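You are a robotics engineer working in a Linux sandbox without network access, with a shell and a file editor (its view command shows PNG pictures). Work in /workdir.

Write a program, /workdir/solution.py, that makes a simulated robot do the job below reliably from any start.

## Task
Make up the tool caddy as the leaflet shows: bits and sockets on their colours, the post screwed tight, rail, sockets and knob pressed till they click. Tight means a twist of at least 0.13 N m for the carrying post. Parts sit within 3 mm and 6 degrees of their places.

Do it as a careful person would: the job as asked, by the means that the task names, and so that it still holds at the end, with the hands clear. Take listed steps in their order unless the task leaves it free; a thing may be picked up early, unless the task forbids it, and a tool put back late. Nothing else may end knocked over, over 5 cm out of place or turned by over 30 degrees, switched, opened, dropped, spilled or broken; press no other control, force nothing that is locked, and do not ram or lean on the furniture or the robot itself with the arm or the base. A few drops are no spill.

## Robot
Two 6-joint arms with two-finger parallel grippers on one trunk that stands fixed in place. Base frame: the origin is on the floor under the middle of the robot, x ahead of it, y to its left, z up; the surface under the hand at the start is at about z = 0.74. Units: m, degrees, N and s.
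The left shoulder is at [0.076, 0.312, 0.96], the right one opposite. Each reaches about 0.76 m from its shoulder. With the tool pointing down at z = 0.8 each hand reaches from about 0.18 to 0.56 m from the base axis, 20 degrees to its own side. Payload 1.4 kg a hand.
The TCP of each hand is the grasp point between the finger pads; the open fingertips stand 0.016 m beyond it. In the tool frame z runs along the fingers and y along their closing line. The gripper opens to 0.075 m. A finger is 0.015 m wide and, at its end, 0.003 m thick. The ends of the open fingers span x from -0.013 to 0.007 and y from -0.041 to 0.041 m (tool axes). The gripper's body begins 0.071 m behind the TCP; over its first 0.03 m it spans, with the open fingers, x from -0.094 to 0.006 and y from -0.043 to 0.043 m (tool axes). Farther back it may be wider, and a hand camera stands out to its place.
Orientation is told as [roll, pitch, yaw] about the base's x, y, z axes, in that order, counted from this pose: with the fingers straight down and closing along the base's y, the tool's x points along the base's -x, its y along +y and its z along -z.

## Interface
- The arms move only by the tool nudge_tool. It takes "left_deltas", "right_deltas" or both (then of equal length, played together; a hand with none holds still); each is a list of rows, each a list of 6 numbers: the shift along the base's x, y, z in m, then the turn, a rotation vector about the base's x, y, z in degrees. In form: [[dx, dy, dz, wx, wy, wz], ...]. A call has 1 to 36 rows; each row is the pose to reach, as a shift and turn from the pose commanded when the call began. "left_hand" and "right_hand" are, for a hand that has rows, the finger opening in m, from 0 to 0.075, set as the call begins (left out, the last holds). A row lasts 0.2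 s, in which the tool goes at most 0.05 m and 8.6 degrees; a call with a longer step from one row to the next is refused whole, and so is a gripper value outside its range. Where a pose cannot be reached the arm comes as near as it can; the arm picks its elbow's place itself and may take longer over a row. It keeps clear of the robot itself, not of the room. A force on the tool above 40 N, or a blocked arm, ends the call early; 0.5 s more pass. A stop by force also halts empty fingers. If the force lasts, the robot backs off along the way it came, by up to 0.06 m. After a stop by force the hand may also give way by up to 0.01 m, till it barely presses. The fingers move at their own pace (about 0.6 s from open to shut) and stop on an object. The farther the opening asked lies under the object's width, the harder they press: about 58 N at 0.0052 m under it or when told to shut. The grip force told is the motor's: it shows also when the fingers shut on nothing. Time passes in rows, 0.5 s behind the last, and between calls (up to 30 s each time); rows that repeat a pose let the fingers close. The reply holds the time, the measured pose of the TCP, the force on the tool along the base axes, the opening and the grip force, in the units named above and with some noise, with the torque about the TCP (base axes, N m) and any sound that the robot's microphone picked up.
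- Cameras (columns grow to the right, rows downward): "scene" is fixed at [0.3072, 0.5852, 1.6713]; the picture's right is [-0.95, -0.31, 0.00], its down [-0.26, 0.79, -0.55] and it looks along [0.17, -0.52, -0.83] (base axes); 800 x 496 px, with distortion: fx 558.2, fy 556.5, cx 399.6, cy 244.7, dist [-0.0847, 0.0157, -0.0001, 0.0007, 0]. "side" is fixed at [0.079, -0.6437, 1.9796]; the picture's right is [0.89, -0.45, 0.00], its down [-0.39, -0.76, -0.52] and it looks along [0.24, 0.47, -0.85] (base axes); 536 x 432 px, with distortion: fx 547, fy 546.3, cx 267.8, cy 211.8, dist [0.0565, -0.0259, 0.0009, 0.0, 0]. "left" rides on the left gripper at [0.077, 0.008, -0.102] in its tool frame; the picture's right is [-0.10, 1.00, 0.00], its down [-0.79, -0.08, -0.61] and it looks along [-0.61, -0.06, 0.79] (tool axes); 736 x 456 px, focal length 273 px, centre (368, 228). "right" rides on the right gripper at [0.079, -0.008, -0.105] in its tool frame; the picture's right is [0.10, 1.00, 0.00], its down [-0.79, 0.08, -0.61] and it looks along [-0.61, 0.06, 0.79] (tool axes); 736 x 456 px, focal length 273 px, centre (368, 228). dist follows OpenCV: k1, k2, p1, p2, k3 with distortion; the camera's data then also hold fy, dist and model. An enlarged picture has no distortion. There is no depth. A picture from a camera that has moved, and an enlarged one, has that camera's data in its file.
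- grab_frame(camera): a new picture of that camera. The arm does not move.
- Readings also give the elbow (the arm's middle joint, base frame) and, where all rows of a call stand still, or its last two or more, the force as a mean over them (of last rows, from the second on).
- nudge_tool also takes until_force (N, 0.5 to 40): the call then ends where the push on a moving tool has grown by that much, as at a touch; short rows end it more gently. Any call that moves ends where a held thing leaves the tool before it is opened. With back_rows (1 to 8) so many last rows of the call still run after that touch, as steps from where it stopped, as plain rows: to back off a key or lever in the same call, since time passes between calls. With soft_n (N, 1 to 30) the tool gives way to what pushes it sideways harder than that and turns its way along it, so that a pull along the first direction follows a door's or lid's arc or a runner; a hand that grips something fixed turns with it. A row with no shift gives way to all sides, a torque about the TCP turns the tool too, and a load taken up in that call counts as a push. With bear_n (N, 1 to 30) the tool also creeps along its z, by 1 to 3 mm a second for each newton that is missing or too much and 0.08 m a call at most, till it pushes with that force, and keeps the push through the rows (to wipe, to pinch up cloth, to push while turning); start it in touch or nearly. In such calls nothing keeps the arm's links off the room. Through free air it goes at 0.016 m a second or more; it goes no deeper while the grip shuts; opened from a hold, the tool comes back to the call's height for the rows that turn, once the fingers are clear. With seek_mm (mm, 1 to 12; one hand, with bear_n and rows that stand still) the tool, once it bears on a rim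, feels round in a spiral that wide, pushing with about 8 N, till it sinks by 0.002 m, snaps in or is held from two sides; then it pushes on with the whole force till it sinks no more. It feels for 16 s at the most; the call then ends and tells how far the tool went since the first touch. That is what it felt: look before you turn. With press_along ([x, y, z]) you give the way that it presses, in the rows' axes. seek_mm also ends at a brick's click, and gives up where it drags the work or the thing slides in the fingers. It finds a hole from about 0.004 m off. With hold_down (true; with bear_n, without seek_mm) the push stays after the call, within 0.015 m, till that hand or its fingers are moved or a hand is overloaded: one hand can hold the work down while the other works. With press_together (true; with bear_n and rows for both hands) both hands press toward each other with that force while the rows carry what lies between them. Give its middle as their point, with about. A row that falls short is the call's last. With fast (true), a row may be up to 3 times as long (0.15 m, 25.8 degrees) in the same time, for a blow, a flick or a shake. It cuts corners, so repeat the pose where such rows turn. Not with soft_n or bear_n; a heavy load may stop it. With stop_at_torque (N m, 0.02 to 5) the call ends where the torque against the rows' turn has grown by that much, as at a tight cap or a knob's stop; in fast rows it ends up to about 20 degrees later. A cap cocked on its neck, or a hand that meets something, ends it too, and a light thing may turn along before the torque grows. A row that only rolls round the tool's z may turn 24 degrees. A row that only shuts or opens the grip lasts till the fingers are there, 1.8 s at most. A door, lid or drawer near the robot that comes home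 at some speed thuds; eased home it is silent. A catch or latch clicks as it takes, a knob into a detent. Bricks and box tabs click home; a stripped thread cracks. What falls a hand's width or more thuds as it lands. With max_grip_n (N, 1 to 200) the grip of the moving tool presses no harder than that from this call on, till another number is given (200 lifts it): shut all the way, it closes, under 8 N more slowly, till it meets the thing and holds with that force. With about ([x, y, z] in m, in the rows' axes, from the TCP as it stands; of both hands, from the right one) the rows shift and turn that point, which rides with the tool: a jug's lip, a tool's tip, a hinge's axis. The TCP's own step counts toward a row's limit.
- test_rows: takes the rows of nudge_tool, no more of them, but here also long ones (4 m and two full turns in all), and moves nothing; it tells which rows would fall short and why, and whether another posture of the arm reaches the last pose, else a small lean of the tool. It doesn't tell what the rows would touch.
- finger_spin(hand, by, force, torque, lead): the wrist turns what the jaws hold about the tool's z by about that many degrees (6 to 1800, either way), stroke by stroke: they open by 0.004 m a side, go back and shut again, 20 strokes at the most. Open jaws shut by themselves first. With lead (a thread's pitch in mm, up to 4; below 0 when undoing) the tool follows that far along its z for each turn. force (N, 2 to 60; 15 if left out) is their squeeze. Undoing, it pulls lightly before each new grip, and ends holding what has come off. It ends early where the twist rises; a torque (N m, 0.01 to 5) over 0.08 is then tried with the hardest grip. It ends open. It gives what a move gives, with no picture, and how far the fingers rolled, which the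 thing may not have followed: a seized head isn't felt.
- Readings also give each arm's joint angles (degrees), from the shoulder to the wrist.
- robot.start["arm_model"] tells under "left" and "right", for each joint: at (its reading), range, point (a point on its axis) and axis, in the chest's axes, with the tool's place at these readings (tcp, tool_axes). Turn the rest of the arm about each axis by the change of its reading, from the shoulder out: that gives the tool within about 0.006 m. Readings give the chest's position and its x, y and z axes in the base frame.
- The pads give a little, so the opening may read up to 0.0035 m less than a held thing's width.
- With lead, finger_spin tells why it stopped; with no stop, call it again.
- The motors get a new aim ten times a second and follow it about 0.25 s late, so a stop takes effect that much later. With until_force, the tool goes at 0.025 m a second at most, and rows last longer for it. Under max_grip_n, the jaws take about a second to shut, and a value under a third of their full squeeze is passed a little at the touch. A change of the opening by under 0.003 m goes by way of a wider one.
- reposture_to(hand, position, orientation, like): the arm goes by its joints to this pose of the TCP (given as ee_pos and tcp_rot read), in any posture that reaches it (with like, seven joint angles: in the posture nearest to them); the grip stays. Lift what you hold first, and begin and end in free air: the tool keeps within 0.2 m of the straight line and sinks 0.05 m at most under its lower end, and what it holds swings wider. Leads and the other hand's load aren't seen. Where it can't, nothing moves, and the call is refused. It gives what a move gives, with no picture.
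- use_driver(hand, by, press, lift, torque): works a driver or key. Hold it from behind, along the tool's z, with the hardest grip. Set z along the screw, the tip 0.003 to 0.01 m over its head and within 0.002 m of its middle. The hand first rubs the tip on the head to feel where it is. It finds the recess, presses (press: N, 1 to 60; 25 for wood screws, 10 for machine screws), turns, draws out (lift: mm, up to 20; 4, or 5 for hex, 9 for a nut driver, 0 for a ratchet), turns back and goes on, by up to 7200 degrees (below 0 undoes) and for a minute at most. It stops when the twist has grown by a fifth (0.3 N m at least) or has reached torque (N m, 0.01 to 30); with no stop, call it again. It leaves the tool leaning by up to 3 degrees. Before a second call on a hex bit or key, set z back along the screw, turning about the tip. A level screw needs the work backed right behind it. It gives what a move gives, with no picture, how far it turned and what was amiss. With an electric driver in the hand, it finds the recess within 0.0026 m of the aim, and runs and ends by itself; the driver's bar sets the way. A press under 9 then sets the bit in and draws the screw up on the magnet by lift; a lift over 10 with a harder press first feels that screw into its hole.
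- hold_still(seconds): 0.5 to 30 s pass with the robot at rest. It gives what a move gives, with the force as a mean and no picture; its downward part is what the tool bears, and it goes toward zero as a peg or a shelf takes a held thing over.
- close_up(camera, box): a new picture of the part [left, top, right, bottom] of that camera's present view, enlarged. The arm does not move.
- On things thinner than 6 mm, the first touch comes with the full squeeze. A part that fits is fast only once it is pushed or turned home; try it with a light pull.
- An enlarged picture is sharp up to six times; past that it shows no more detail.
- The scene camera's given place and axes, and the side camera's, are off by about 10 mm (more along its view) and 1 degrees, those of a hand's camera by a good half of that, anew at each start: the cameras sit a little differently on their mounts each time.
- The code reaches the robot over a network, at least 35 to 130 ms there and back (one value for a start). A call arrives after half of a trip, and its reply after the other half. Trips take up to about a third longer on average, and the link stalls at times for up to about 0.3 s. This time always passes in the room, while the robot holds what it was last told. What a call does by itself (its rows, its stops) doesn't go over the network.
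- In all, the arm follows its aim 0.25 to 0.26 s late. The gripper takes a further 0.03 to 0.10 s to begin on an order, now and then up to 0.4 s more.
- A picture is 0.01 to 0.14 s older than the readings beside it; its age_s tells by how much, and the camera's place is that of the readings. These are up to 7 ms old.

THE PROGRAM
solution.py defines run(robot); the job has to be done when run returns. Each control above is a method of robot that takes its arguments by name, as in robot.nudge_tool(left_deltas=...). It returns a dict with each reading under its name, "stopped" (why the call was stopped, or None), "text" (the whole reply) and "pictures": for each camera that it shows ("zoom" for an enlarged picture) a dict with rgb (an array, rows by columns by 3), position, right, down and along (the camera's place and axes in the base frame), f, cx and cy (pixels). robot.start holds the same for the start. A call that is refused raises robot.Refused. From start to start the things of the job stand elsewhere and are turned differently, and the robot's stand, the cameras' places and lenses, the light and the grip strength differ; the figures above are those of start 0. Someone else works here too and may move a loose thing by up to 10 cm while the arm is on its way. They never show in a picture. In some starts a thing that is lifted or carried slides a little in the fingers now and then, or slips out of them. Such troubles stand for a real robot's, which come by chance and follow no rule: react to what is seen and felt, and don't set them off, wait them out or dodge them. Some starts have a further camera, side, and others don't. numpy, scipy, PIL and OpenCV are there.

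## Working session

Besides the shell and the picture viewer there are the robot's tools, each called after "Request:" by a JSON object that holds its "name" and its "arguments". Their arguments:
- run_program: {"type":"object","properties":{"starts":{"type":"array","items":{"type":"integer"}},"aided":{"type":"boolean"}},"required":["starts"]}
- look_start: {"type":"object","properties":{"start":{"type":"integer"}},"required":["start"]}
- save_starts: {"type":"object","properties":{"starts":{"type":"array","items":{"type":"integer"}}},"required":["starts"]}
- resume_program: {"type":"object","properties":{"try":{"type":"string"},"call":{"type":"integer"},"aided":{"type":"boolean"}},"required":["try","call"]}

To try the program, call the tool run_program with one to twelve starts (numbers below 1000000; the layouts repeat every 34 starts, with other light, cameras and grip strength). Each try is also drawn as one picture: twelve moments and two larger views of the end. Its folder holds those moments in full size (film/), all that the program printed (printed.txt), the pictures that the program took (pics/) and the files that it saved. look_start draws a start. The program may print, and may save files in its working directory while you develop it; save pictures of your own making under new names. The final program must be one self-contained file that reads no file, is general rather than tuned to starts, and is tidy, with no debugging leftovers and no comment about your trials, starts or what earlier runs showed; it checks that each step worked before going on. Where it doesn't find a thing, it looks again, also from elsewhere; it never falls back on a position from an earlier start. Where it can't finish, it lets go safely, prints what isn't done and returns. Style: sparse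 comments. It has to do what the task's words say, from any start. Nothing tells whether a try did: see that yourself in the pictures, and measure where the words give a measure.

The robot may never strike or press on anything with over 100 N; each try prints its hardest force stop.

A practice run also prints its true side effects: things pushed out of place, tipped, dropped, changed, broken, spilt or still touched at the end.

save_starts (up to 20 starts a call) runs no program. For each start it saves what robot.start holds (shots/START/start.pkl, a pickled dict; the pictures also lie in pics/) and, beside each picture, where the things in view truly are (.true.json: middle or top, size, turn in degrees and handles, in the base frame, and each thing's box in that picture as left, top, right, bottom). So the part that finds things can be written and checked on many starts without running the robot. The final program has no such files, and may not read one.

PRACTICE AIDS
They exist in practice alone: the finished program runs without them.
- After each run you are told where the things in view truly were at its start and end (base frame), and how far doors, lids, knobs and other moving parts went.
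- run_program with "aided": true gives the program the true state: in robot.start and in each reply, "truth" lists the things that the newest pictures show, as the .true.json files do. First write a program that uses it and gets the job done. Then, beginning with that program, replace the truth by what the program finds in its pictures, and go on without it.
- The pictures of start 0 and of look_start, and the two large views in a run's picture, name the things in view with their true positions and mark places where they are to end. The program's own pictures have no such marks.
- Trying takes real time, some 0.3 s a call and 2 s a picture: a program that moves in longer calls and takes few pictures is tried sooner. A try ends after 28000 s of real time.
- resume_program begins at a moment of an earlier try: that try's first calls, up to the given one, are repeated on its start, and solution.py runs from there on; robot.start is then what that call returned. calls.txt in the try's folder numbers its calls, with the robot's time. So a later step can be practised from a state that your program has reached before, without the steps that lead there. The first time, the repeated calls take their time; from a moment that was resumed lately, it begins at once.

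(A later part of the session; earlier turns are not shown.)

```bash
cd /workdir && cat src/job.py
```

```text
import numpy as np
from kin import *
from arm import *
from calib import *
from plan import *
from debug import *

WIDE = (108, 0, 628, 322)
# Stations of a hand: bearing (outwards from straight ahead), reach, height and lean.
SURVEY = np.array([(25, 0.27, 0.97, 12), (-20, 0.27, 0.97, 14), (-55, 0.32, 0.97, 14),
                   (-45, 0.45, 0.97, 22), (-12, 0.43, 0.97, 22), (20, 0.43, 0.97, 22)])
VARIANTS = np.array([(0, 0, 0, 0), (14, 0.02, -0.02, 4), (6, -0.04, -0.03, -6)])
PARK = (35, 0.25, 0.96, 0)
HAND = np.concatenate([apart(TIPS, 0.02)[::6], apart(TIPS, 0.06)[::6], apart(ROOTS, 0.05), BODY])
OFFSETS = np.linspace(-4.5, 4.5, 37)
TIGHT = 0.23


class Stuck(Exception):
    """The job cannot go on."""


def station(arm, bearing, reach, z, lean):
    bearing = np.radians(bearing) * np.sign(ARM_Y[arm.hand])
    return frame(aim(bearing, np.radians(lean)), (0.06 + reach * np.cos(bearing), ARM_Y[arm.hand] + reach * np.sin(bearing), z))


def levelled(pose, z=None):
    return flat(*pose[:2, 3], pose[2, 3] if z is None else z, yaw_of(pose))


class Grasp:
    """A part in the fingers; hold is the hand's pose in the part's frame."""

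    def __init__(self, part, arm, step):
        hold = inv(part.pose) @ arm.pose
        spin = np.arctan2(hold[1, 1], hold[0, 1]) - np.arctan2(step.hold[1, 1], step.hold[0, 1])
        if part.turns:
            spin = np.round(spin * part.turns / (2 * np.pi)) * 2 * np.pi / part.turns
        hold = frame(rot(2, -spin)) @ hold
        # The fingers square the part up and centre it as they shut.
        closing = step.hold[:3, 1]
        for _ in range(3):
            hold[:3, :3] = turn(np.cross(hold[:3, 1], closing)) @ hold[:3, :3]
        hold[:3, 3] -= closing * ((hold[:3, 3] - step.hold[:3, 3]) @ closing)
        self.thing, self.hold, self.width, self.opening, self.failures = part, hold, step.width, arm.opening, 0
        self.chance = (1 + (OFFSETS / 2) ** 2) ** -2
        part.held, part.handled, part.origin, part.refuted = True, True, part.pose, []

    def lost(self, tool):
        self.thing.lose(tool @ inv(self.hold))

    def likeliest(self):
        """The offset, across the fingers, at which the seat is most likely to be."""
        return OFFSETS[np.convolve(self.chance, np.hanning(11), 'same').argmax()]

    def rule_out(self, offset):
        self.chance *= 1 - 0.65 * np.exp(-(OFFSETS - offset) ** 4)


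class Approach:
    """Moves the held part about a place. Strokes are x, y, z in mm, turns in degrees and forces, in that place's axes."""

    def __init__(self, arm, goal, start):
        self.arm, self.hold, self.clicks = arm, arm.grasp.hold, arm.clicks
        self.place, self.shift = goal @ inv(self.hold), np.zeros(2)
        arm.settle(self.hand(start), near=0.001, tries=3)
        self.lead = arm.order - (2 * arm.q + arm.joints(self.hand(start))) / 3

    def hand(self, stroke):
        return self.place @ twist(np.r_[np.r_[stroke[:2] + self.shift, stroke[2]] * MM, np.radians(stroke[3:6])]) @ self.hold

    @property
    def at(self):
        return (inv(self.place) @ self.arm.pose @ inv(self.hold))[:3, 3] / MM

    @property
    def clicked(self):
        return self.arm.clicks > self.clicks

    def go(self, *strokes, **options):
        strokes = np.array(strokes, float)
        stopped = self.arm.push(np.array([self.hand(s) for s in strokes]), strokes[:, 6:] @ self.place[:3, :3].T, self.lead, **options)
        log('   go', strokes[-1, [0, 1, 2, 8]].round(1), sh(inv(self.place) @ self.arm.pose @ inv(self.hold)), 'CLICK' * self.clicked)  #dbg
        keep('go', stroke=strokes[-1], at=self.at, click=self.clicked)  #dbg
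        return stopped

    def land(self, spot, rim, tilt=(0, 0)):
        """Come down lightly on the rim; gives how far from the spot."""
        self.go(stroke(*spot, rim + 11, tilt), stroke(*spot, rim - 2, tilt), stroke(*spot, rim - 2, tilt, down=1.7))
        return self.at[:2] - spot

    def hook_in(self, part):
        """Dip one corner of a bar into its pocket, slide it into the pocket's corner and lay it flat."""
        for corner in np.random.default_rng(self.arm.grasp.failures).permutation([(1, 1), (1, -1), (-1, 1), (-1, -1)] * 2)[:6]:
            roll, pitch = np.degrees(corner[::-1] * (-1.4, 2.8) * MM / part.shape.hi[1::-1])
            slide, rim, sway = 2.3 * corner, part.depth, np.degrees(MM / part.shape.hi[0])
            off = self.land(corner * (-4.5, -4), rim + 2, (roll, pitch))
            if abs(off).max() < 2.7:
                self.go(stroke(0, 0, rim - 3, (roll, pitch), slide, 2),
                        *[stroke(0, 0, rim - 4, (roll, 0), slide, 2, yaw) for yaw in (0, sway + 0.5, -sway - 0.5)],
                        stroke(0, 0, 2, (0, 0), slide / 2, 3), stroke(0, 0, 0, down=4))
                if self.at[2] < 3:
                    return True
            self.lift(rim)
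            self.shift -= 0.6 * off
        return False

    def rub_in(self, part):
        """Land beside the seat and rub across it till the part drops in, then press it home."""
        grasp, rim, sway = self.arm.grasp, part.depth - 1, 0.9 * (part.turns > 0)
        for k in range(7):
            x, side = grasp.likeliest(), (-1) ** k
            y = side * (2 + 0.6 * grasp.failures)
            off = self.land((x, -y), part.depth)
            landing = self.at
            rim = np.clip(landing[2], rim, part.depth + 2.5)
            if landing[2] > rim - 2.2:
                self.go(*[stroke(x, way * y, part.depth - 3, (0, 0), (0, 1.2 * way * side), 1.8, way * sway) for way in (1, -1)],
                        stroke(x, 0, part.depth - 3, down=2))
            if self.clicked or self.at[2] < rim - 2.2 and self.press_home(part, rim):
                return True
            grasp.rule_out((landing[0] + self.at[0]) / 2)
            self.lift(part.depth)
            self.shift -= 0.5 * off
        return False

    def press_home(self, part, rim):
        spot = np.clip(self.at[:2], -4, 4)
        for force in (4, 8, 12, 16, 21) if part.snaps else (3, 6):
            stopped = self.go(stroke(*spot, 0, down=force), may_stop=True)
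            if self.clicked:
                return True
            if stopped or self.at[2] > rim - 2.2 or not part.snaps and self.at[2] < part.rest + 1.5:
                break
        return self.at[2] < part.rest + (1.5 if part.snaps else 3)

    def lift(self, rim):
        self.go(stroke(*np.clip(self.at[:2], -6, 6), rim + 11))


def stroke(x, y, z, tilt=(0, 0), slide=(0, 0), down=0, yaw=0):
    return np.array([x, y, z, *tilt, yaw, *slide, -down])


class Job:
    def __init__(self, robot):
        self.robot, self.world = robot, World()
        self.arms = [Arm(robot, hand) for hand in ARM_Y]
        self.out, self.stale, self.tours = None, False, 0

    def look(self, arm, points=None, margin=20):
        """A picture from the hand, enlarged round the points if any are given."""
        box = WIDE
        if points is not None:
            seen = put(inv(arm.camera(arm.q)), points)
            uv = seen[:, :2] / np.maximum(seen[:, 2:], 0.03) * arm.lens[0] + arm.lens[1]
            size = 2 * arm.lens[1]
            lo, hi = np.clip(uv.min(0) - margin, 0, size), np.clip(uv.max(0) + margin, 0, size)
            half = size / 2 * np.clip(((hi - lo) / size).max(), 0.25, 1)
            middle = np.clip((lo + hi) / 2, half, size - half)
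            box = (*(middle - half), *(middle + half))
        for _ in range(3):
            before = arm.camera(arm.q)
            view = View(self.robot.close_up(camera=arm.hand, box=[int(round(v)) for v in box])['pictures']['zoom'], arm)
            if np.linalg.norm(small(inv(before) @ view.pose) * (1, 1, 1, 0.2, 0.2, 0.2)) < 0.002:
                break
            log('   still moving')  #dbg
            arm.play(arm.order[None])
        return view

    def travel(self, arm, goal, opening=None):
        """Go up, over and down to a pose, no higher than the way needs."""
        if self.out is not arm:
            self.park()
        self.out, arm.bound_for = arm, goal
        points, here, grasp = HAND, arm.true(arm.order), arm.grasp
        if grasp:
            points = np.concatenate([points, put(inv(grasp.hold), footprint(grasp.thing))])
        relief = Relief(self.world.known(), 32)
        lowest = 0.95 if self.stale else min(here[2, 3], goal[2, 3], 0.98)
        for z in np.arange(lowest, 0.99, 0.015):
            ends = [raised(pose, max(z - pose[2, 3], 0)) for pose in (here, goal)]
            way = arm.true(np.linspace(*arm.joints(np.array(ends)), 25))
            if relief.gaps(way, points, 32)[0].min() > 28 and (arm.room(way).min() > 0 or z > 0.88):
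                break
        if ends[0][2, 3] > here[2, 3] + 0.003:
            arm.line(ends[0], 0.7 if grasp else 1.0)
        arm.follow([arm.joints(ends[1])], 1.0 if grasp else 1.8, None if grasp else opening, 1)
        if ends[1][2, 3] > goal[2, 3] + 0.003:
            arm.line(goal, 0.7, rest=1)
        if np.linalg.norm(arm.miss(goal)[:3]) > 0.035:
            log('short', arm.miss(goal))  #dbg
            arm.relax()
            raise Trouble('the arm does not get there')

    def park(self):
        if self.out is not None:
            self.travel(self.out, station(self.out, *PARK), 0.0)
            self.out = None

    def views_from(self, arm, poses, points=None):
        views = []
        for pose in poses:
            self.travel(arm, pose, 0.0)
            views.append(self.look(arm, points))
        return views

    def views_round(self, point, radius, count):
        """Pictures of one place from several sides."""
        points = point + radius * np.array([(1, 0, 0), (-1, 0, 0), (0, 1, 0), (0, -1, 0)])
        arm = min(self.arms, key=lambda arm: abs(point[1] - ARM_Y[arm.hand]) - 0.15 * (arm is self.out) + bool(arm.grasp))
        return self.views_from(arm, [arm.true(q) for q in varied_postures(arm, points, count)])

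    def tour(self):
        """Pictures of the whole table, from a little elsewhere each time."""
        places = SURVEY + VARIANTS[self.tours % len(VARIANTS)]
        self.tours += 1
        arms = sorted(self.arms, key=lambda arm: arm is not self.out)
        return [view for arm in arms for view in self.views_from(arm, [station(arm, *place) for place in places])]

    def spot_base(self, views):
        """Sightings of the base, wherever it is; the best one first."""
        base = self.world.base
        guesses = sorted(((*guess_base(view, base), view) for view in views), key=lambda guess: -guess[0])
        return [seen for merit, pose, view in guesses if merit > 0.4 for seen in sight_base(view, base, pose, [3, 3, 8, 3.5, 3.5, 1.5])]

    def survey(self):
        """Calibrate both arms on the base, and find all things."""
        base = self.world.base
        for arm in self.arms:
            arm.follow([arm.joints(station(arm, *PARK))], 2, 0)
        for _ in range(3):
            views = self.tour()
            sightings = self.spot_base(views)
            if not sightings:
                continue
            base.pose = calibrate(self.arms, sightings, levelled(sightings[0][0].pose @ sightings[0][1].pose, TABLE))
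            for arm in self.arms[::-1]:
                postures = telling_postures(arm, base.pose, 6)
                near = self.views_from(arm, [arm.true(q) for q in postures], put(base.pose, base.shape.corners()))
                views, sightings = views + near, sightings + self.spot_base(near)
            self.park()
            for spread in ([2, 2, 2, 0.5, 0.5, 0.5], [1, 1, 1, 0.25, 0.25, 0.25], None):
                base.pose = calibrate(self.arms, sightings, base.pose)
                for view in views:
                    view.place()
                log('sightings', [sum(view.arm is arm for view, _ in sightings) for arm in self.arms])  #dbg
                if spread:
                    sightings = [seen for view in views for seen in sight_base(view, base, base.pose, spread)]
            if min(sum(view.arm is arm for view, _ in sightings) for arm in self.arms) >= 6:
                return self.world.take_stock(views)
            for arm in self.arms:
                arm.errors = SAG.copy()
        raise Stuck('the base is not to be seen clearly')

    def find_base(self, views):
        world, base = self.world, self.world.base
        for again in (False, True):
            poses = [view.pose @ seen.pose for view, seen in self.spot_base(views)[:3]] if again else [base.pose]
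            for pose in poses:
                pose = levelled(pose, TABLE)
                others = [(part.shape, pose @ inv(base.pose) @ part.pose) for part in world.parts if part.fitted]
                found = fit(world.best_views(base, pose, views), base.shape, pose, [4, 4, 0.5, 0.1, 0.1, 1.5], others)
                log('find base %.2f' % found.support, sh(inv(base.pose) @ found.pose))  #dbg
                if found.support > 0.7:
                    world.move_base(levelled(found.pose, TABLE))
                    return
        raise Trouble('the base is not to be seen')

    def review(self, wanted):
        """Look over the table again, and closely where the wanted parts were last seen."""
        self.stale, views = True, []
        for part in [part for part in wanted if part.last is not None][:2]:
            views += self.views_round(np.r_[part.last[:2, 3], TABLE + 0.015], 0.05 + 0.02 * part.searches, 3)
        views += self.tour()
        self.find_base(views)
        self.world.take_stock(views)
        self.stale = False

    def sight_caddy(self, view, about):
        """The base's pose as the hand sees it from where it now is."""
        world = self.world
        for doubt in (3, 7):
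            found = fit([view], world.base.shape, world.base.pose, [doubt, doubt, 1.2, 0.3, 0.3, doubt / 3], world.bodies(world.base), about, 200)
            log('   base %.2f %d' % (found.support, found.count), sh(inv(world.base.pose) @ found.pose))  #dbg
            if found.support > 0.62:
                world.move_base(levelled(found.pose, TABLE))
                return found.pose
        self.stale = True
        raise Trouble('the base is not where it was')

    def sight_part(self, part, view):
        """Correct a part's pose by a close picture, or mark the part as missing."""
        was = part.pose
        sure, pose = self.world.examine(part, was, [view], 3, 0.4)
        if sure < 0.5:
            sure, pose = max((sure + 0.05, pose), self.world.examine(part, was, [view], 8, 1), key=lambda found: found[0])
        log('   sight %.2f' % sure, sh(inv(was) @ pose))  #dbg
        if sure < 0.34 - 0.05 * len(part.refuted):
            part.refuted.append(was)
            part.lose(was)
            raise Trouble('it is not where it was')
        part.pose = pose
        if np.linalg.norm(small(inv(was) @ pose) * (1, 1, 1, 0, 0, 0.06 * bool(part.turns))) > 0.009:
            raise Trouble('it has shifted')

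    def take(self, thing, step):
        """Look at a thing from close by and shut the fingers on it."""
        arm, was = step.arm, thing.pose
        log('take', thing.name, arm.hand, '%.1f' % step.merit, 'final' if step.final else 'staging', 'tilt %.0f' % np.degrees(np.arccos(min(1, -step.grasp[2, 2]))), was[:3, 3].round(3))  #dbg
        self.travel(arm, raised(step.grasp, 0.05), step.opening)
        view = self.look(arm, put(was, thing.shape.corners()), 40)
        keep('take', name=thing.name, hand=arm.hand, pose=was)  #dbg
        if thing is self.world.base:
            self.sight_caddy(view, step.hold[:3, 3])
        else:
            self.sight_part(thing, view)
        turned = yaw_of(thing.pose @ inv(was)) if thing.turns or not thing.upright else 0
        grasp = flat(*thing.pose[:3, 3], turned) @ frame(None, -was[:3, 3]) @ step.grasp
        arm.settle(raised(grasp, 0.025), 0.5, 0.0015, 3)
        arm.settle(raised(grasp, 0.012), 0.3, 0.001, 3)
        if arm.settle(grasp, 0.25, 0.001) < 0.0045:
            arm.grip(0)
            log('   grip %.1f of %.1f' % (arm.opening * 1e3, step.width * 1e3), sh(inv(grasp) @ arm.pose))  #dbg
            if abs(arm.opening - step.width) < 0.0045:
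                return
            arm.grip(step.opening)
        self.stale = True
        raise Trouble('the fingers did not get round it')

    def pick(self, part, step):
        self.take(part, step)
        step.arm.grasp = Grasp(part, step.arm, step)

    def see_hold(self, arm):
        """Measure how the part lies in the fingers; gives the view, with the part as one of the hand's own bodies."""
        view, grasp = self.look(arm), arm.grasp
        part, others = grasp.thing, self.world.bodies()

        def attempt(pitch, spread):
            pose = view.tool @ frame(rot(1, np.radians(pitch))) @ inv(grasp.hold)
            return fit([view], part.shape, pose, np.multiply(spread, [1] * 5 + [bool(part.turns)]), others, grasp.hold[:3, 3])

        found = attempt(0, [1.5, 0.6, 1.2, 0.4, 1.5, 0.5])
        if found.support < 0.78:
            log('   held first %.2f' % found.support)  #dbg
            wide = max((attempt(pitch, [4, 0.8, 4, 1, 5, 1]) for pitch in (0, -8, 8, -20, 20, -35, 35)), key=lambda f: f.support)
            found = wide if wide.support > found.support + 0.08 else found
        log('   held %.2f %d' % (found.support, found.count), sh(grasp.hold @ inv(view.tool) @ found.pose))  #dbg
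        keep('held', name=part.name, hand=arm.hand, prior=grasp.hold, hold=inv(found.pose) @ view.tool, support=found.support)  #dbg
        if found.support > 0.55:
            grasp.hold = inv(found.pose) @ view.tool
        view.own.append((part.shape, view.tool @ inv(grasp.hold)))
        return view

    def let_go(self, arm, opening):
        if arm.grasp:
            arm.grasp.thing.held, arm.grasp = False, None
        arm.follow([arm.q], 0.5, may_stop=True)
        arm.grip(opening)
        arm.rise(0.05)

    def hover(self, arm, target, height):
        """Bring the held part over a place and measure its hold there."""
        hold = arm.grasp.hold
        self.travel(arm, raised(target @ hold, height))
        view = self.see_hold(arm)
        if np.linalg.norm(small(inv(hold) @ arm.grasp.hold) * (1, 1, 1, 0.05, 0.05, 0.05)) > 0.009:
            raise Trouble('it has slid in the fingers')
        return view

    def set_down(self, step):
        arm, grasp = step.arm, step.arm.grasp
        self.hover(arm, step.target, 0.025)
        up = step.target[2, :3]
        approach = Approach(arm, step.target @ grasp.hold, np.r_[9 * up, np.zeros(6)])
        for depth in (4, 12):
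            approach.go(np.r_[-depth * up, 0, 0, 0, -up])
            if approach.at @ up < 2.5:
                break
        if approach.at @ up > 6 and grasp.failures < 5:
            self.stale = True
            raise Trouble('something is in the way')
        grasp.thing.pose = frame(None, approach.place[:3, :3] @ approach.at * (MM, MM, 0)) @ step.target
        self.let_go(arm, grasp.width + 0.016)

    def drag_base(self, step):
        arm, base = step.arm, self.world.base
        self.take(base, step)
        hold = inv(base.pose) @ arm.pose
        try:
            arm.line(step.target @ hold, 0.3)
            for _ in range(2):
                arm.line(frame(None, arm.miss(step.target @ hold)[:3]) @ arm.true(arm.order), 0.2)
        finally:
            self.world.move_base(levelled(arm.pose @ inv(hold), TABLE))
            self.let_go(arm, step.opening)
        arm.rise(0.05)
        self.sight_caddy(self.look(arm), np.zeros(3))

    def line_up(self, step):
        """Measure a held part and its seat in one picture; gives the hand's pose with the part seated."""
        arm, world, part = step.arm, self.world, step.arm.grasp.thing
        spin = inv(world.base.pose @ part.seat) @ step.target
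        view = self.hover(arm, step.target, (part.depth + 17) * MM)
        base, carrier = self.sight_caddy(view, part.seat[:3, 3]), part.carrier
        seat = base @ part.seat
        if carrier:
            spread = [1, 1, 0.5, 0.05, 0.05, 0.4 * carrier.turns]
            found = fit([view], carrier.shape, base @ carrier.seat, spread, world.bodies(carrier, world.base), put(inv(carrier.seat), part.seat[:3, 3]))
            log('   carrier %.2f %d' % (found.support, found.count), sh(inv(base @ carrier.seat) @ found.pose))  #dbg
            if found.support > 0.45:
                seat = found.pose @ inv(carrier.seat) @ part.seat
        step.target = world.base.pose @ part.seat @ spin
        goal = seat @ spin @ arm.grasp.hold
        keep('goal', name=part.name, hand=arm.hand, base=base, seat=seat, goal=goal, tool=view.tool)  #dbg
        if arm.room(goal) < -0.02 or np.linalg.norm(arm.miss(goal)[:2]) > 0.02:
            raise Trouble('its seat has shifted')
        return goal

    def screw(self, arm):
        """Turn the post, stroke by stroke, till the twist shows that it is tight."""
        hold, opening = arm.grasp.hold, arm.grasp.width + 0.012
        post, arm.grasp.thing.held, arm.grasp = levelled(arm.pose @ inv(hold)), False, None

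        def hand(angles, z):
            return levelled(post, z) @ frame(rot(2, angles)) @ hold

        def limit(way):
            angles = way * np.radians(np.arange(0, 200, 4))
            fine = (arm.room(hand(angles, None)) > 0.06) & (abs(arm.joints(hand(angles, None))[:, 5]) < 1.7)
            return angles[max(fine.argmin() - 1, 0)]

        first, last, angle, turned, free, careful = limit(1), limit(-1), 0.0, 0.0, [0.05], False
        log('   strokes', np.degrees([first, last]))  #dbg
        while turned < np.radians(2600) and first - last > 0.5:
            if angle - last < 0.04:
                arm.follow([arm.q], 0.5)
                arm.grip(opening)
                z = TABLE + DECK * MM + 0.002
                arm.follow(arm.joints(hand(np.linspace(angle, first, 12), z)), 1.5)
                arm.settle(hand(first, z), near=0.0008)
                arm.grip(0)
                angle = first
            end, z = angle - 0.04 if careful else last, (arm.pose @ inv(hold))[2, 3] - 0.005
            limits = {} if careful else {'stop_at_torque': 0.17}
            stopped = arm.follow(arm.joints(hand(np.linspace(angle, end, 12)[1:], z)), 0.6, rest=2, may_stop=True, **limits)
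            if stopped:
                end = angle + wrap(yaw_of(inv(post) @ arm.pose @ inv(hold)) - (angle + end) / 2) + (end - angle) / 2
            turned, angle, twist_felt = turned + max(angle - end, 0.04), end, arm.torque - np.median(free)
            log('   turn %.0f %.0f' % tuple(np.degrees([turned, angle])), arm.torque, (inv(post) @ arm.pose @ inv(hold))[:3, 3].round(4) * 1e3)  #dbg
            if twist_felt > TIGHT and not stopped:
                return
            if not stopped and not careful:
                free.append(arm.torque)
            careful = bool(stopped) or twist_felt > 0.1
        raise Stuck('the post does not come tight')

    def seat(self, step):
        arm, world = step.arm, self.world
        part, width = arm.grasp.thing, arm.grasp.width
        approach = Approach(arm, self.line_up(step), stroke(0, 0, part.depth + 9))
        if not (approach.hook_in if part in (world.level, world.holder) else approach.rub_in)(part):
            raise Trouble('it does not go in')
        part.pose, part.fitted, part.fast = world.base.pose @ part.seat, True, approach.clicked or part is world.post
        try:
            if part is world.post:
                self.screw(arm)
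        except (Trouble, Stuck) as trouble:
            part.fitted = False
            raise Stuck(str(trouble))
        finally:
            self.let_go(arm, width + 0.008)
        view = self.look(arm)
        self.sight_caddy(view, part.seat[:3, 3])
        if not self.looks_seated(part, [view]) and not part.fast:
            self.confirm([part], self.views_round(part.middle, 0.04, 3))

    def looks_seated(self, part, views):
        world = self.world
        seat = world.base.pose @ part.seat
        sure, pose = world.examine(part, seat, views, 2, 1.5)
        log('   seated', part.name, '%.2f' % sure, sh(inv(seat) @ pose))  #dbg
        return sure > 0.3 and world.at_seat(part, pose)

    def confirm(self, parts, views):
        """Mark those of the parts as loose that the views do not show on their seats."""
        self.find_base(views)
        for part in parts:
            if not self.looks_seated(part, views):
                part.lose(part.pose)

    def bring_to_seat(self, part):
        """One step on a part's way; tells whether it is fitted."""
        if part.fitted:
            return True
        if part.held:
            arm = next(arm for arm in self.arms if arm.grasp)
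            step = self.next_place(arm, arm.grasp.failures < 3)
        else:
            step = plan_step(self.world, part, self.arms)
            if step is None:
                return self.make_room(part)
            self.pick(part, step)
        if step.final:
            self.seat(step)
        else:
            self.set_down(step)
        return part.fitted

    def next_place(self, arm, to_seat):
        arm.grasp.failures += 1
        step = plan_place(self.world, arm, to_seat)
        if step is None:
            raise Stuck('there is no place for the ' + arm.grasp.thing.name)
        return step

    def move_aside(self, part, keep_off):
        step = plan_step(self.world, part, self.arms, Relief(keep_off))
        if step:
            self.pick(part, step)
            self.set_down(step)
        return step is not None

    def make_room(self, part):
        """Clear a part's nearest neighbour away, or else draw the base nearer."""
        loose = [other for other in self.world.known(part) if other in self.world.parts and not other.fitted]
        points = put(part.pose, footprint(part))
        gaps = [other.shape.distance(put(inv(other.pose), points), 0.2).min() for other in loose]
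        keep_off = [Thing('room', [lathe([(0, 90), (9, 90)], 'mixed')]).at(frame(None, part.middle))]
        for k in np.argsort(gaps)[:3]:
            if gaps[k] < 0.06 and self.move_aside(loose[k], keep_off):
                return False
        if self.draw_base_near():
            part.lose(part.pose)
        return False

    def draw_base_near(self):
        """One step towards having the base in easy reach; tells whether it is there."""
        world = self.world
        step, blocking = plan_drag(world, self.arms)
        if step is None:
            return True
        log('drag', step.target[:2, 3] - world.base.pose[:2, 3], [part.name for part in blocking])  #dbg
        keep_off = [world.base.at(pose) for pose in between(world.base.pose, step.target, 4)]
        if not any(self.move_aside(part, keep_off) for part in blocking):
            self.drag_base(step)
            return True
        return False

    def persist(self, thing, attempt):
        """Repeat an attempt till it is done, looking for what has gone astray in between."""
        for arm in self.arms:
            arm.shunned = []
        for _ in range(18):
            wanted = [part for part in self.world.parts if part.pose is None and part.searches < 3]
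            busy = [arm for arm in self.arms if arm.grasp and arm.grasp.thing is not thing]
            try:
                if self.stale or wanted:
                    self.review(wanted)
                elif thing.pose is None:
                    raise Stuck(f'the {thing.name} is not to be found')
                elif busy:
                    self.set_down(self.next_place(busy[0], False))
                elif attempt():
                    return checkpoint(self, thing.name)  #dbg
                    return
            except Trouble as trouble:
                print(f'{thing.name}: {trouble}')
                log('TROUBLE', thing.name, trouble)  #dbg
                if self.out:
                    self.out.shunned.append(self.out.bound_for)
        raise Stuck(f'the {thing.name} cannot be put in place')

    def assemble(self):
        world = self.world
        self.persist(world.base, self.draw_base_near)
        for _ in range(3):
            for part in world.parts:
                if not part.fitted:
                    part.searches = 0
                    self.persist(part, lambda: self.bring_to_seat(part))
            self.confirm([part for part in world.parts if not part.fast], self.views_round(world.base.middle, 0.09, 4))
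            if all(part.fitted for part in world.parts):
                return

    def withdraw(self):
        """Put down what is held and take the hands away."""
        self.stale = False
        for arm in self.arms:
            for _ in range(7):
                try:
                    if arm.grasp:
                        self.set_down(self.next_place(arm, False))
                except (Trouble, Stuck) as trouble:
                    print(trouble)
        try:
            self.park()
        except Trouble as trouble:
            print(trouble)


def run(robot):
    robot = Rec(robot)  #dbg
    job = Job(robot)
    try:
        job.survey()
        checkpoint(job, 'survey')  #dbg
        if MODE == 'survey': return  #dbg
        job.assemble()
    except Exception as reason:
        print('Stopping:', reason)
        import traceback; log('STOP', reason, '' if isinstance(reason, (Stuck, Trouble)) else traceback.format_exc())  #dbg
    job.withdraw()
    undone = [part.name for part in job.world.parts if not part.fitted]
    print('Not done: ' + ', '.join(undone) if undone else 'The caddy is made up.')
```

```bash
cd /workdir && cat src/arm.py src/kin.py src/debug.py
```

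```text
import numpy as np
from kin import *
from debug import *

STIFFNESS = np.array([75, 75, 75, 13, 13, 13])
# The corners of the hand's camera and body that come nearest to the robot's stand.
BULK = np.array([(x, side * y, z) for x, y, z in ((102, 24, -95), (102, 24, -128), (6, 44, -68), (-94, 44, -68), (0, 44, -250), (-85, 44, -250))
                 for side in (-1, 1)]) / 1000
# An arm's errors: joint offsets, twist of the camera's mount, joint sag under load, twist of the trunk.
SAG = np.r_[np.zeros(12), np.radians([0, 0.04, 0.01, 0.5, 1.2, 0]), np.zeros(6)]


def load_torques(hand, q):
    """Roughly what gravity asks of each joint."""
    (shoulder, elbow, knuckle, wrist), axes, tool = links(hand, q)
    masses = [(1.4, (shoulder + elbow) / 2), (1.0, (elbow + knuckle) / 2), (0.45, knuckle), (0.4, wrist),
              (0.7, wrist + 0.06 * tool[..., :3, 2])]
    torques = np.zeros(np.shape(q))
    for joint, at, axis, first in ((1, shoulder, axes[0][..., 1], 0), (2, elbow, axes[0][..., 1], 1),
                                   (3, knuckle, axes[0][..., 1], 2), (4, wrist, axes[3][..., 0], 4)):
        lever = sum(m * (place - at) for m, place in masses[first:])
        torques[..., joint] = 9.81 * (lever[..., 0] * axis[..., 1] - lever[..., 1] * axis[..., 0])
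    return torques


def camera_pose(picture):
    axes = np.array([picture['right'], picture['down'], picture['along']]).T
    return frame(Rot.from_matrix(axes).as_matrix(), picture['position'])


class Trouble(Exception):
    """A step did not go as planned."""


class Arm:
    """One arm, moved in true coordinates through a model of its errors."""

    def __init__(self, robot, hand):
        self.robot, self.hand = robot, hand
        self.errors, self.clicks, self.grasp = SAG.copy(), 0, None
        self.bound_for, self.shunned = None, []
        self.note(robot.start)
        self.order = self.q
        picture = robot.start['pictures'][hand]
        self.mount = inv(forward(hand, self.q)) @ camera_pose(picture)
        self.lens = picture['f'], np.array([picture['cx'], picture['cy']])

    def true(self, q, errors=None):
        e = self.errors if errors is None else errors
        return twist(e[18:]) @ forward(self.hand, q + e[:6] + e[12:18] * load_torques(self.hand, q))

    def camera(self, q, errors=None):
        e = self.errors if errors is None else errors
        return self.true(q, e) @ self.mount @ twist(e[6:12])

    def joints(self, pose):
        e = self.errors
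        bent = solve(self.hand, inv(twist(e[18:])) @ pose)[0] - e[:6]
        q = bent - e[12:18] * load_torques(self.hand, bent)
        return bent - e[12:18] * load_torques(self.hand, q)

    def room(self, poses):
        """How far the joints stay from their limits at these poses, and the hand from the robot's stand."""
        poses = inv(twist(self.errors[18:])) @ poses
        q, room = solve(self.hand, poses)
        q = q - self.errors[:6]
        x, y, z = np.moveaxis(put(poses, BULK), -1, 0)
        gap = np.minimum(np.hypot(np.maximum(x - 0.16, 0), np.maximum(z - 0.85, 0)),
                         np.hypot(np.hypot(x - 0.06, y - ARM_Y[self.hand]), np.maximum(z - 1, 0)) - 0.07)
        return np.min([room, q[..., 2] - BEND - STRETCH, np.minimum(q - Q_LO, Q_HI - q).min(-1), 10 * (gap.min(-1) - 0.018)], 0)

    @property
    def pose(self):
        return self.true(self.q)

    def note(self, reply):
        self.q, self.reply = read_joints(reply, self.hand), reply
        self.opening, self.torque = reply[self.hand + '_opening'], reply[self.hand + '_wrist_torque'][2]
        self.clicks += any(line.startswith('heard') and ('snap' in line or 'click' in line) for line in reply['text'].split('\n'))

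    def play(self, path, opening=None, may_stop=False, **options):
        """Send rows that take the command through these joint angles; tells why they stopped, if they did."""
        start, poses = forward(self.hand, self.order), forward(self.hand, path)
        rows = np.c_[poses[:, :3, 3] - start[:3, 3], np.degrees(turn_of(poses[:, :3, :3] @ start[:3, :3].T))]
        if opening is not None:
            options[self.hand + '_hand'] = float(np.clip(opening, 0, 0.075))
        try:
            self.note(self.robot.nudge_tool(**{self.hand + '_deltas': rows.round(7).tolist()}, **options))
        except self.robot.Refused as refusal:
            raise Trouble(str(refusal))
        self.order, stopped = path[-1], self.reply['stopped']
        if stopped:
            log('stop', stopped[:90])  #dbg
            self.relax()
        if self.grasp and (self.opening < self.grasp.opening - 0.005 or 'left the tool' in (stopped or '')):
            self.grasp.lost(self.pose)
            self.grasp = None
            raise Trouble('it slipped out of the fingers')
        if stopped and not may_stop:
            raise Trouble(stopped)
        return stopped

    def relax(self):
        """Set the command to where the arm is; after a stop it is otherwise unknown."""
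        self.order, reply = self.q, self.reply
        try:
            self.note(self.robot.reposture_to(hand=self.hand, position=list(reply[self.hand + '_ee_pos']),
                                              orientation=list(reply[self.hand + '_tcp_rot']), like=list(reply[self.hand + '_joint angles'])))
        except self.robot.Refused as refusal:
            print(refusal)
        log('relax', sh(inv(self.true(self.order)) @ self.pose), self.reply['stopped'])  #dbg

    def follow(self, corners, speed=1.0, opening=None, rest=0, **options):
        """Take the command through these joint angles, easing in and out."""
        corners = np.vstack([self.order, corners])
        dense = np.concatenate([np.linspace(a, b, 12, endpoint=False) for a, b in zip(corners, corners[1:])] + [corners[-1:]])
        poses = forward(self.hand, dense)
        shift = np.linalg.norm(np.diff(poses[:, :3, 3], axis=0), axis=1)
        swing = np.linalg.norm(turn_of(poses[1:, :3, :3] @ np.swapaxes(poses[:-1, :3, :3], 1, 2)), axis=1)
        cost = np.r_[0, np.cumsum(np.maximum(shift / 0.04, swing / np.radians(7)) / speed + 1e-9)]
        n = int(np.ceil(cost[-1] + 1)) if cost[-1] > 0.3 else 1
        steps = np.minimum(np.minimum(np.arange(n) + 0.6, np.arange(n)[::-1] + 0.4), 1)
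        at = np.cumsum(steps) / steps.sum() * cost[-1]
        path = np.array([np.interp(at, cost, column) for column in dense.T]).T
        path = np.vstack([path] + [path[-1]] * max(rest, speed > 1))
        for part in np.array_split(path, int(max(np.ceil(len(path) / 36), np.ceil(swing.sum() / 2.7)))):
            stopped = self.play(part, opening, **options, **({'fast': True} if speed > 1 else {}))
            if stopped:
                return stopped

    def line(self, goal, speed=1.0, opening=None, **options):
        return self.follow(self.joints(between(self.true(self.order), goal, 6)), speed, opening, **options)

    def rise(self, height, speed=0.6):
        self.line(raised(self.true(self.order), height), speed)

    def grip(self, opening):
        self.play(self.order[None], opening, may_stop=True)

    def miss(self, goal):
        return np.r_[goal[:3, 3] - self.pose[:3, 3], turn_of(goal[:3, :3] @ self.pose[:3, :3].T)]

    def settle(self, goal, speed=0.3, near=0.0006, tries=7):
        """Move the command on till, in spite of friction, the readings agree with a pose; gives how far off it stays."""
        for k in range(tries):
            miss, order = self.miss(goal) * (0.8 if k else 1), self.true(self.order)
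            if np.linalg.norm(miss * (1, 1, 0.6, 0.04, 0.04, 0.06)) < near * (0.6 + k / 5):
                break
            if k and np.linalg.norm(order[:3, 3] + miss[:3] - goal[:3, 3]) > 0.022:
                break
            self.line(frame(turn(miss[3:]) @ order[:3, :3], order[:3, 3] + miss[:3]), speed)
        log('   settle', k, (self.miss(goal)[:3] * 1e3).round(1), 'lead', ((self.true(self.order) - self.pose)[:3, 3] * 1e3).round(1))  #dbg
        return np.linalg.norm(self.miss(goal)[:3])

    def push(self, poses, forces, lead, **options):
        """Go through poses with the command ahead by lead, and wind up the soft joints to push with each force."""
        return self.follow(self.joints(poses) + lead + forces @ jacobian(self.hand, self.q)[:3] / STIFFNESS, 0.15, **options)
import numpy as np
from scipy.spatial.transform import Rotation as Rot

DOWN = np.diag([-1.0, 1.0, -1.0])
ARM_Y = {'left': 0.3, 'right': -0.3}
UPPER, FORE, BEND = 0.264, np.hypot(0.245, 0.06), np.arctan2(0.06, 0.245)
WRIST, TOOL = 0.074, np.array([0.044, 0.0, 0.1663])
STRETCH = 0.25
Q_LO = np.radians([-140, -88, 2, -88, -88, -118])
Q_HI = np.radians([140, 118, 175, 88, 88, 118])


def rot(axis, a):
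    a = np.asarray(a, float)
    R = np.zeros(a.shape + (3, 3))
    i, j = (axis + 1) % 3, (axis + 2) % 3
    R[..., axis, axis] = 1
    R[..., i, i] = R[..., j, j] = np.cos(a)
    R[..., j, i] = np.sin(a)
    R[..., i, j] = -np.sin(a)
    return R


def frame(R=None, p=(0, 0, 0)):
    R = np.eye(3) if R is None else np.asarray(R)
    p = np.asarray(p, float)
    T = np.zeros(np.broadcast_shapes(R.shape[:-2], p.shape[:-1]) + (4, 4))
    T[..., :3, :3], T[..., :3, 3], T[..., 3, 3] = R, p, 1
    return T


def flat(x, y, z, yaw):
    return frame(rot(2, yaw), (x, y, z))


def inv(T):
    Rt = np.swapaxes(T[..., :3, :3], -1, -2)
    return frame(Rt, -(Rt @ T[..., :3, 3:])[..., 0])


def put(T, pts):
    return np.asarray(pts, float) @ np.swapaxes(T[..., :3, :3], -1, -2) + (T[..., None, :3, 3] if T.ndim > 2 else T[:3, 3])


def turn(v):
    return Rot.from_rotvec(v).as_matrix()


def turn_of(R):
    return Rot.from_matrix(R).as_rotvec()


def twist(v):
    return frame(turn(v[3:6]), v[:3])


def small(T):
    return np.concatenate([T[..., :3, 3], turn_of(T[..., :3, :3])], -1)


def yaw_of(T):
    return np.arctan2(T[1, 0], T[0, 0])


def wrap(a):
    return (a + np.pi) % (2 * np.pi) - np.pi


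def raised(T, dz):
    return frame(None, (0, 0, dz)) @ T


def between(a, b, n):
    t = np.arange(1, n + 1)[:, None] / n
    return frame(turn(t * turn_of(b[:3, :3] @ a[:3, :3].T)) @ a[:3, :3], a[:3, 3] + t * (b[:3, 3] - a[:3, 3]))


def links(hand, q):
    q = np.asarray(q, float)
    R1 = rot(2, q[..., 0])
    R2 = R1 @ rot(1, q[..., 1])
    R3 = R2 @ rot(1, q[..., 2] - np.pi / 2)
    R4 = R3 @ rot(1, q[..., 3] - np.pi / 2)
    R5 = R4 @ rot(0, q[..., 4])
    R6 = R5 @ rot(2, q[..., 5]) @ DOWN
    shoulder = np.array([0.06, ARM_Y[hand], 0.96]) + 0.02 * R1[..., 0]
    elbow = shoulder + UPPER * R2[..., 2]
    knuckle = elbow + R3 @ np.array([0.245, 0, 0.06])
    wrist = knuckle - WRIST * R4[..., 2]
    return (shoulder, elbow, knuckle, wrist), (R1, R2, R3, R4, R5), frame(R6, wrist + R6 @ TOOL)


def forward(hand, q):
    return links(hand, q)[2]


def solve(hand, T):
    """Joint angles for tool poses, and how far (rad) each stays from the nearest limit."""
    R = T[..., :3, :3]
    w = T[..., :3, 3] - R @ TOOL - np.array([0.06, ARM_Y[hand], 0.96])
    a1 = np.arctan2(w[..., 1], w[..., 0])
    M = rot(2, -a1) @ R @ DOWN
    pitch = np.arctan2(M[..., 0, 2], M[..., 2, 2])
    a5 = -np.arcsin(np.clip(M[..., 1, 2], -1, 1))
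    a6 = np.arctan2(M[..., 1, 0], M[..., 1, 1])
    r = np.hypot(w[..., 0], w[..., 1]) - 0.02 + WRIST * np.sin(pitch)
    z = w[..., 2] + WRIST * np.cos(pitch)
    c = (r * r + z * z - UPPER ** 2 - FORE ** 2) / (2 * UPPER * FORE)
    e = np.arccos(np.clip(c, -1, np.cos(STRETCH)))
    a2 = np.arctan2(r, z) - np.arctan2(FORE * np.sin(e), UPPER + FORE * np.cos(e))
    a3 = e + BEND
    q = np.stack([a1, a2, a3, pitch + np.pi - a2 - a3, a5, a6], -1)
    room = np.minimum(q - Q_LO, Q_HI - q).min(-1)
    return np.clip(q, Q_LO, Q_HI), np.minimum(room, np.where(e > STRETCH + 1e-6, e - STRETCH, 3 * (np.cos(STRETCH) - c)))


def jacobian(hand, q):
    T, moved = forward(hand, q), forward(hand, q + 1e-6 * np.eye(6))
    return np.c_[moved[:, :3, 3] - T[:3, 3], turn_of(moved[:, :3, :3] @ T[:3, :3].T)].T / 1e-6


def read_pose(reply, hand):
    return frame(Rot.from_euler('xyz', reply[hand + '_tcp_rot'], degrees=True).as_matrix() @ DOWN, reply[hand + '_ee_pos'])


def read_joints(reply, hand):
    j = np.radians(reply[hand + '_joint angles'])
    s = 1 if hand == 'right' else -1
    q = np.array([s * j[0], j[1], j[3], j[4], s * (np.pi / 2 - j[5]), -s * j[6]])
    J = jacobian(hand, q)[:3]
    return q + J.T @ np.linalg.solve(J @ J.T + 0.02 * np.eye(3), reply[hand + '_ee_pos'] - forward(hand, q)[:3, 3])


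def aim(yaw, lean=0.0, roll=0.0):
    """Tool axes for a heading, leant about the closing line and rolled about the tool's x."""
    return rot(2, yaw) @ rot(0, roll) @ rot(1, -np.asarray(lean)) @ DOWN
import numpy as np, pickle, time
from kin import *
np.set_printoptions(precision=4, suppress=True, linewidth=170)
class LOG: file = None; robot = None; n0 = 0
def log(*a):
    if LOG.file: print('%4d' % (LOG.robot.n + LOG.n0), *a, file=LOG.file, flush=True)
def sh(T): return (small(T) * np.repeat([1e3, 57.3], 3)).round(1)
def keep(tag, **kw):
    if LOG.file:
        with open('keep.pkl', 'ab') as f: pickle.dump((LOG.robot.n + LOG.n0, tag, kw), f)
def checkpoint(J, tag=''):
    if not LOG.file: return
    n = J.robot.n + LOG.n0
    S = dict(n=n, table=J.world.table, things=[{k: v for k, v in t.__dict__.items() if k in ('pose', 'fitted', 'handled', 'refuted', 'last', 'fast', 'origin')} for t in J.world.things],
             out=J.arms.index(J.out) if J.out else None, arms=[{k: v for k, v in a.__dict__.items() if k not in ('robot', 'reply', 'grasp')} for a in J.arms])
    pickle.dump(S, open(f'ck_{n}.pkl', 'wb')); log('==', tag, 't=%.0f' % max(a.reply['clock'] for a in J.arms), 'cpu=%.0f' % time.process_time())
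class Rec:
    def __init__(s, robot):
        s._r = robot; s.start = robot.start; s.Refused = robot.Refused; s.n = 0; s._f = open('log.pkl', 'wb'); s._put('start', {}, robot.start)
        LOG.file = open('dbg.txt', 'w'); LOG.robot = s; s.truth = robot.start.get('truth')
    def _put(s, name, kw, r):
        d = {k: v for k, v in r.items() if k != 'pictures'}
        d['pictures'] = {c: {k: v for k, v in p.items() if k != 'rgb'} for c, p in r.get('pictures', {}).items()}
        pickle.dump((s.n, name, kw, d), s._f); s._f.flush()
    def __getattr__(s, name):
        def call(**kw):
            r = getattr(s._r, name)(**kw); s.n += 1; s._put(name, kw, r); return r
        return call
```

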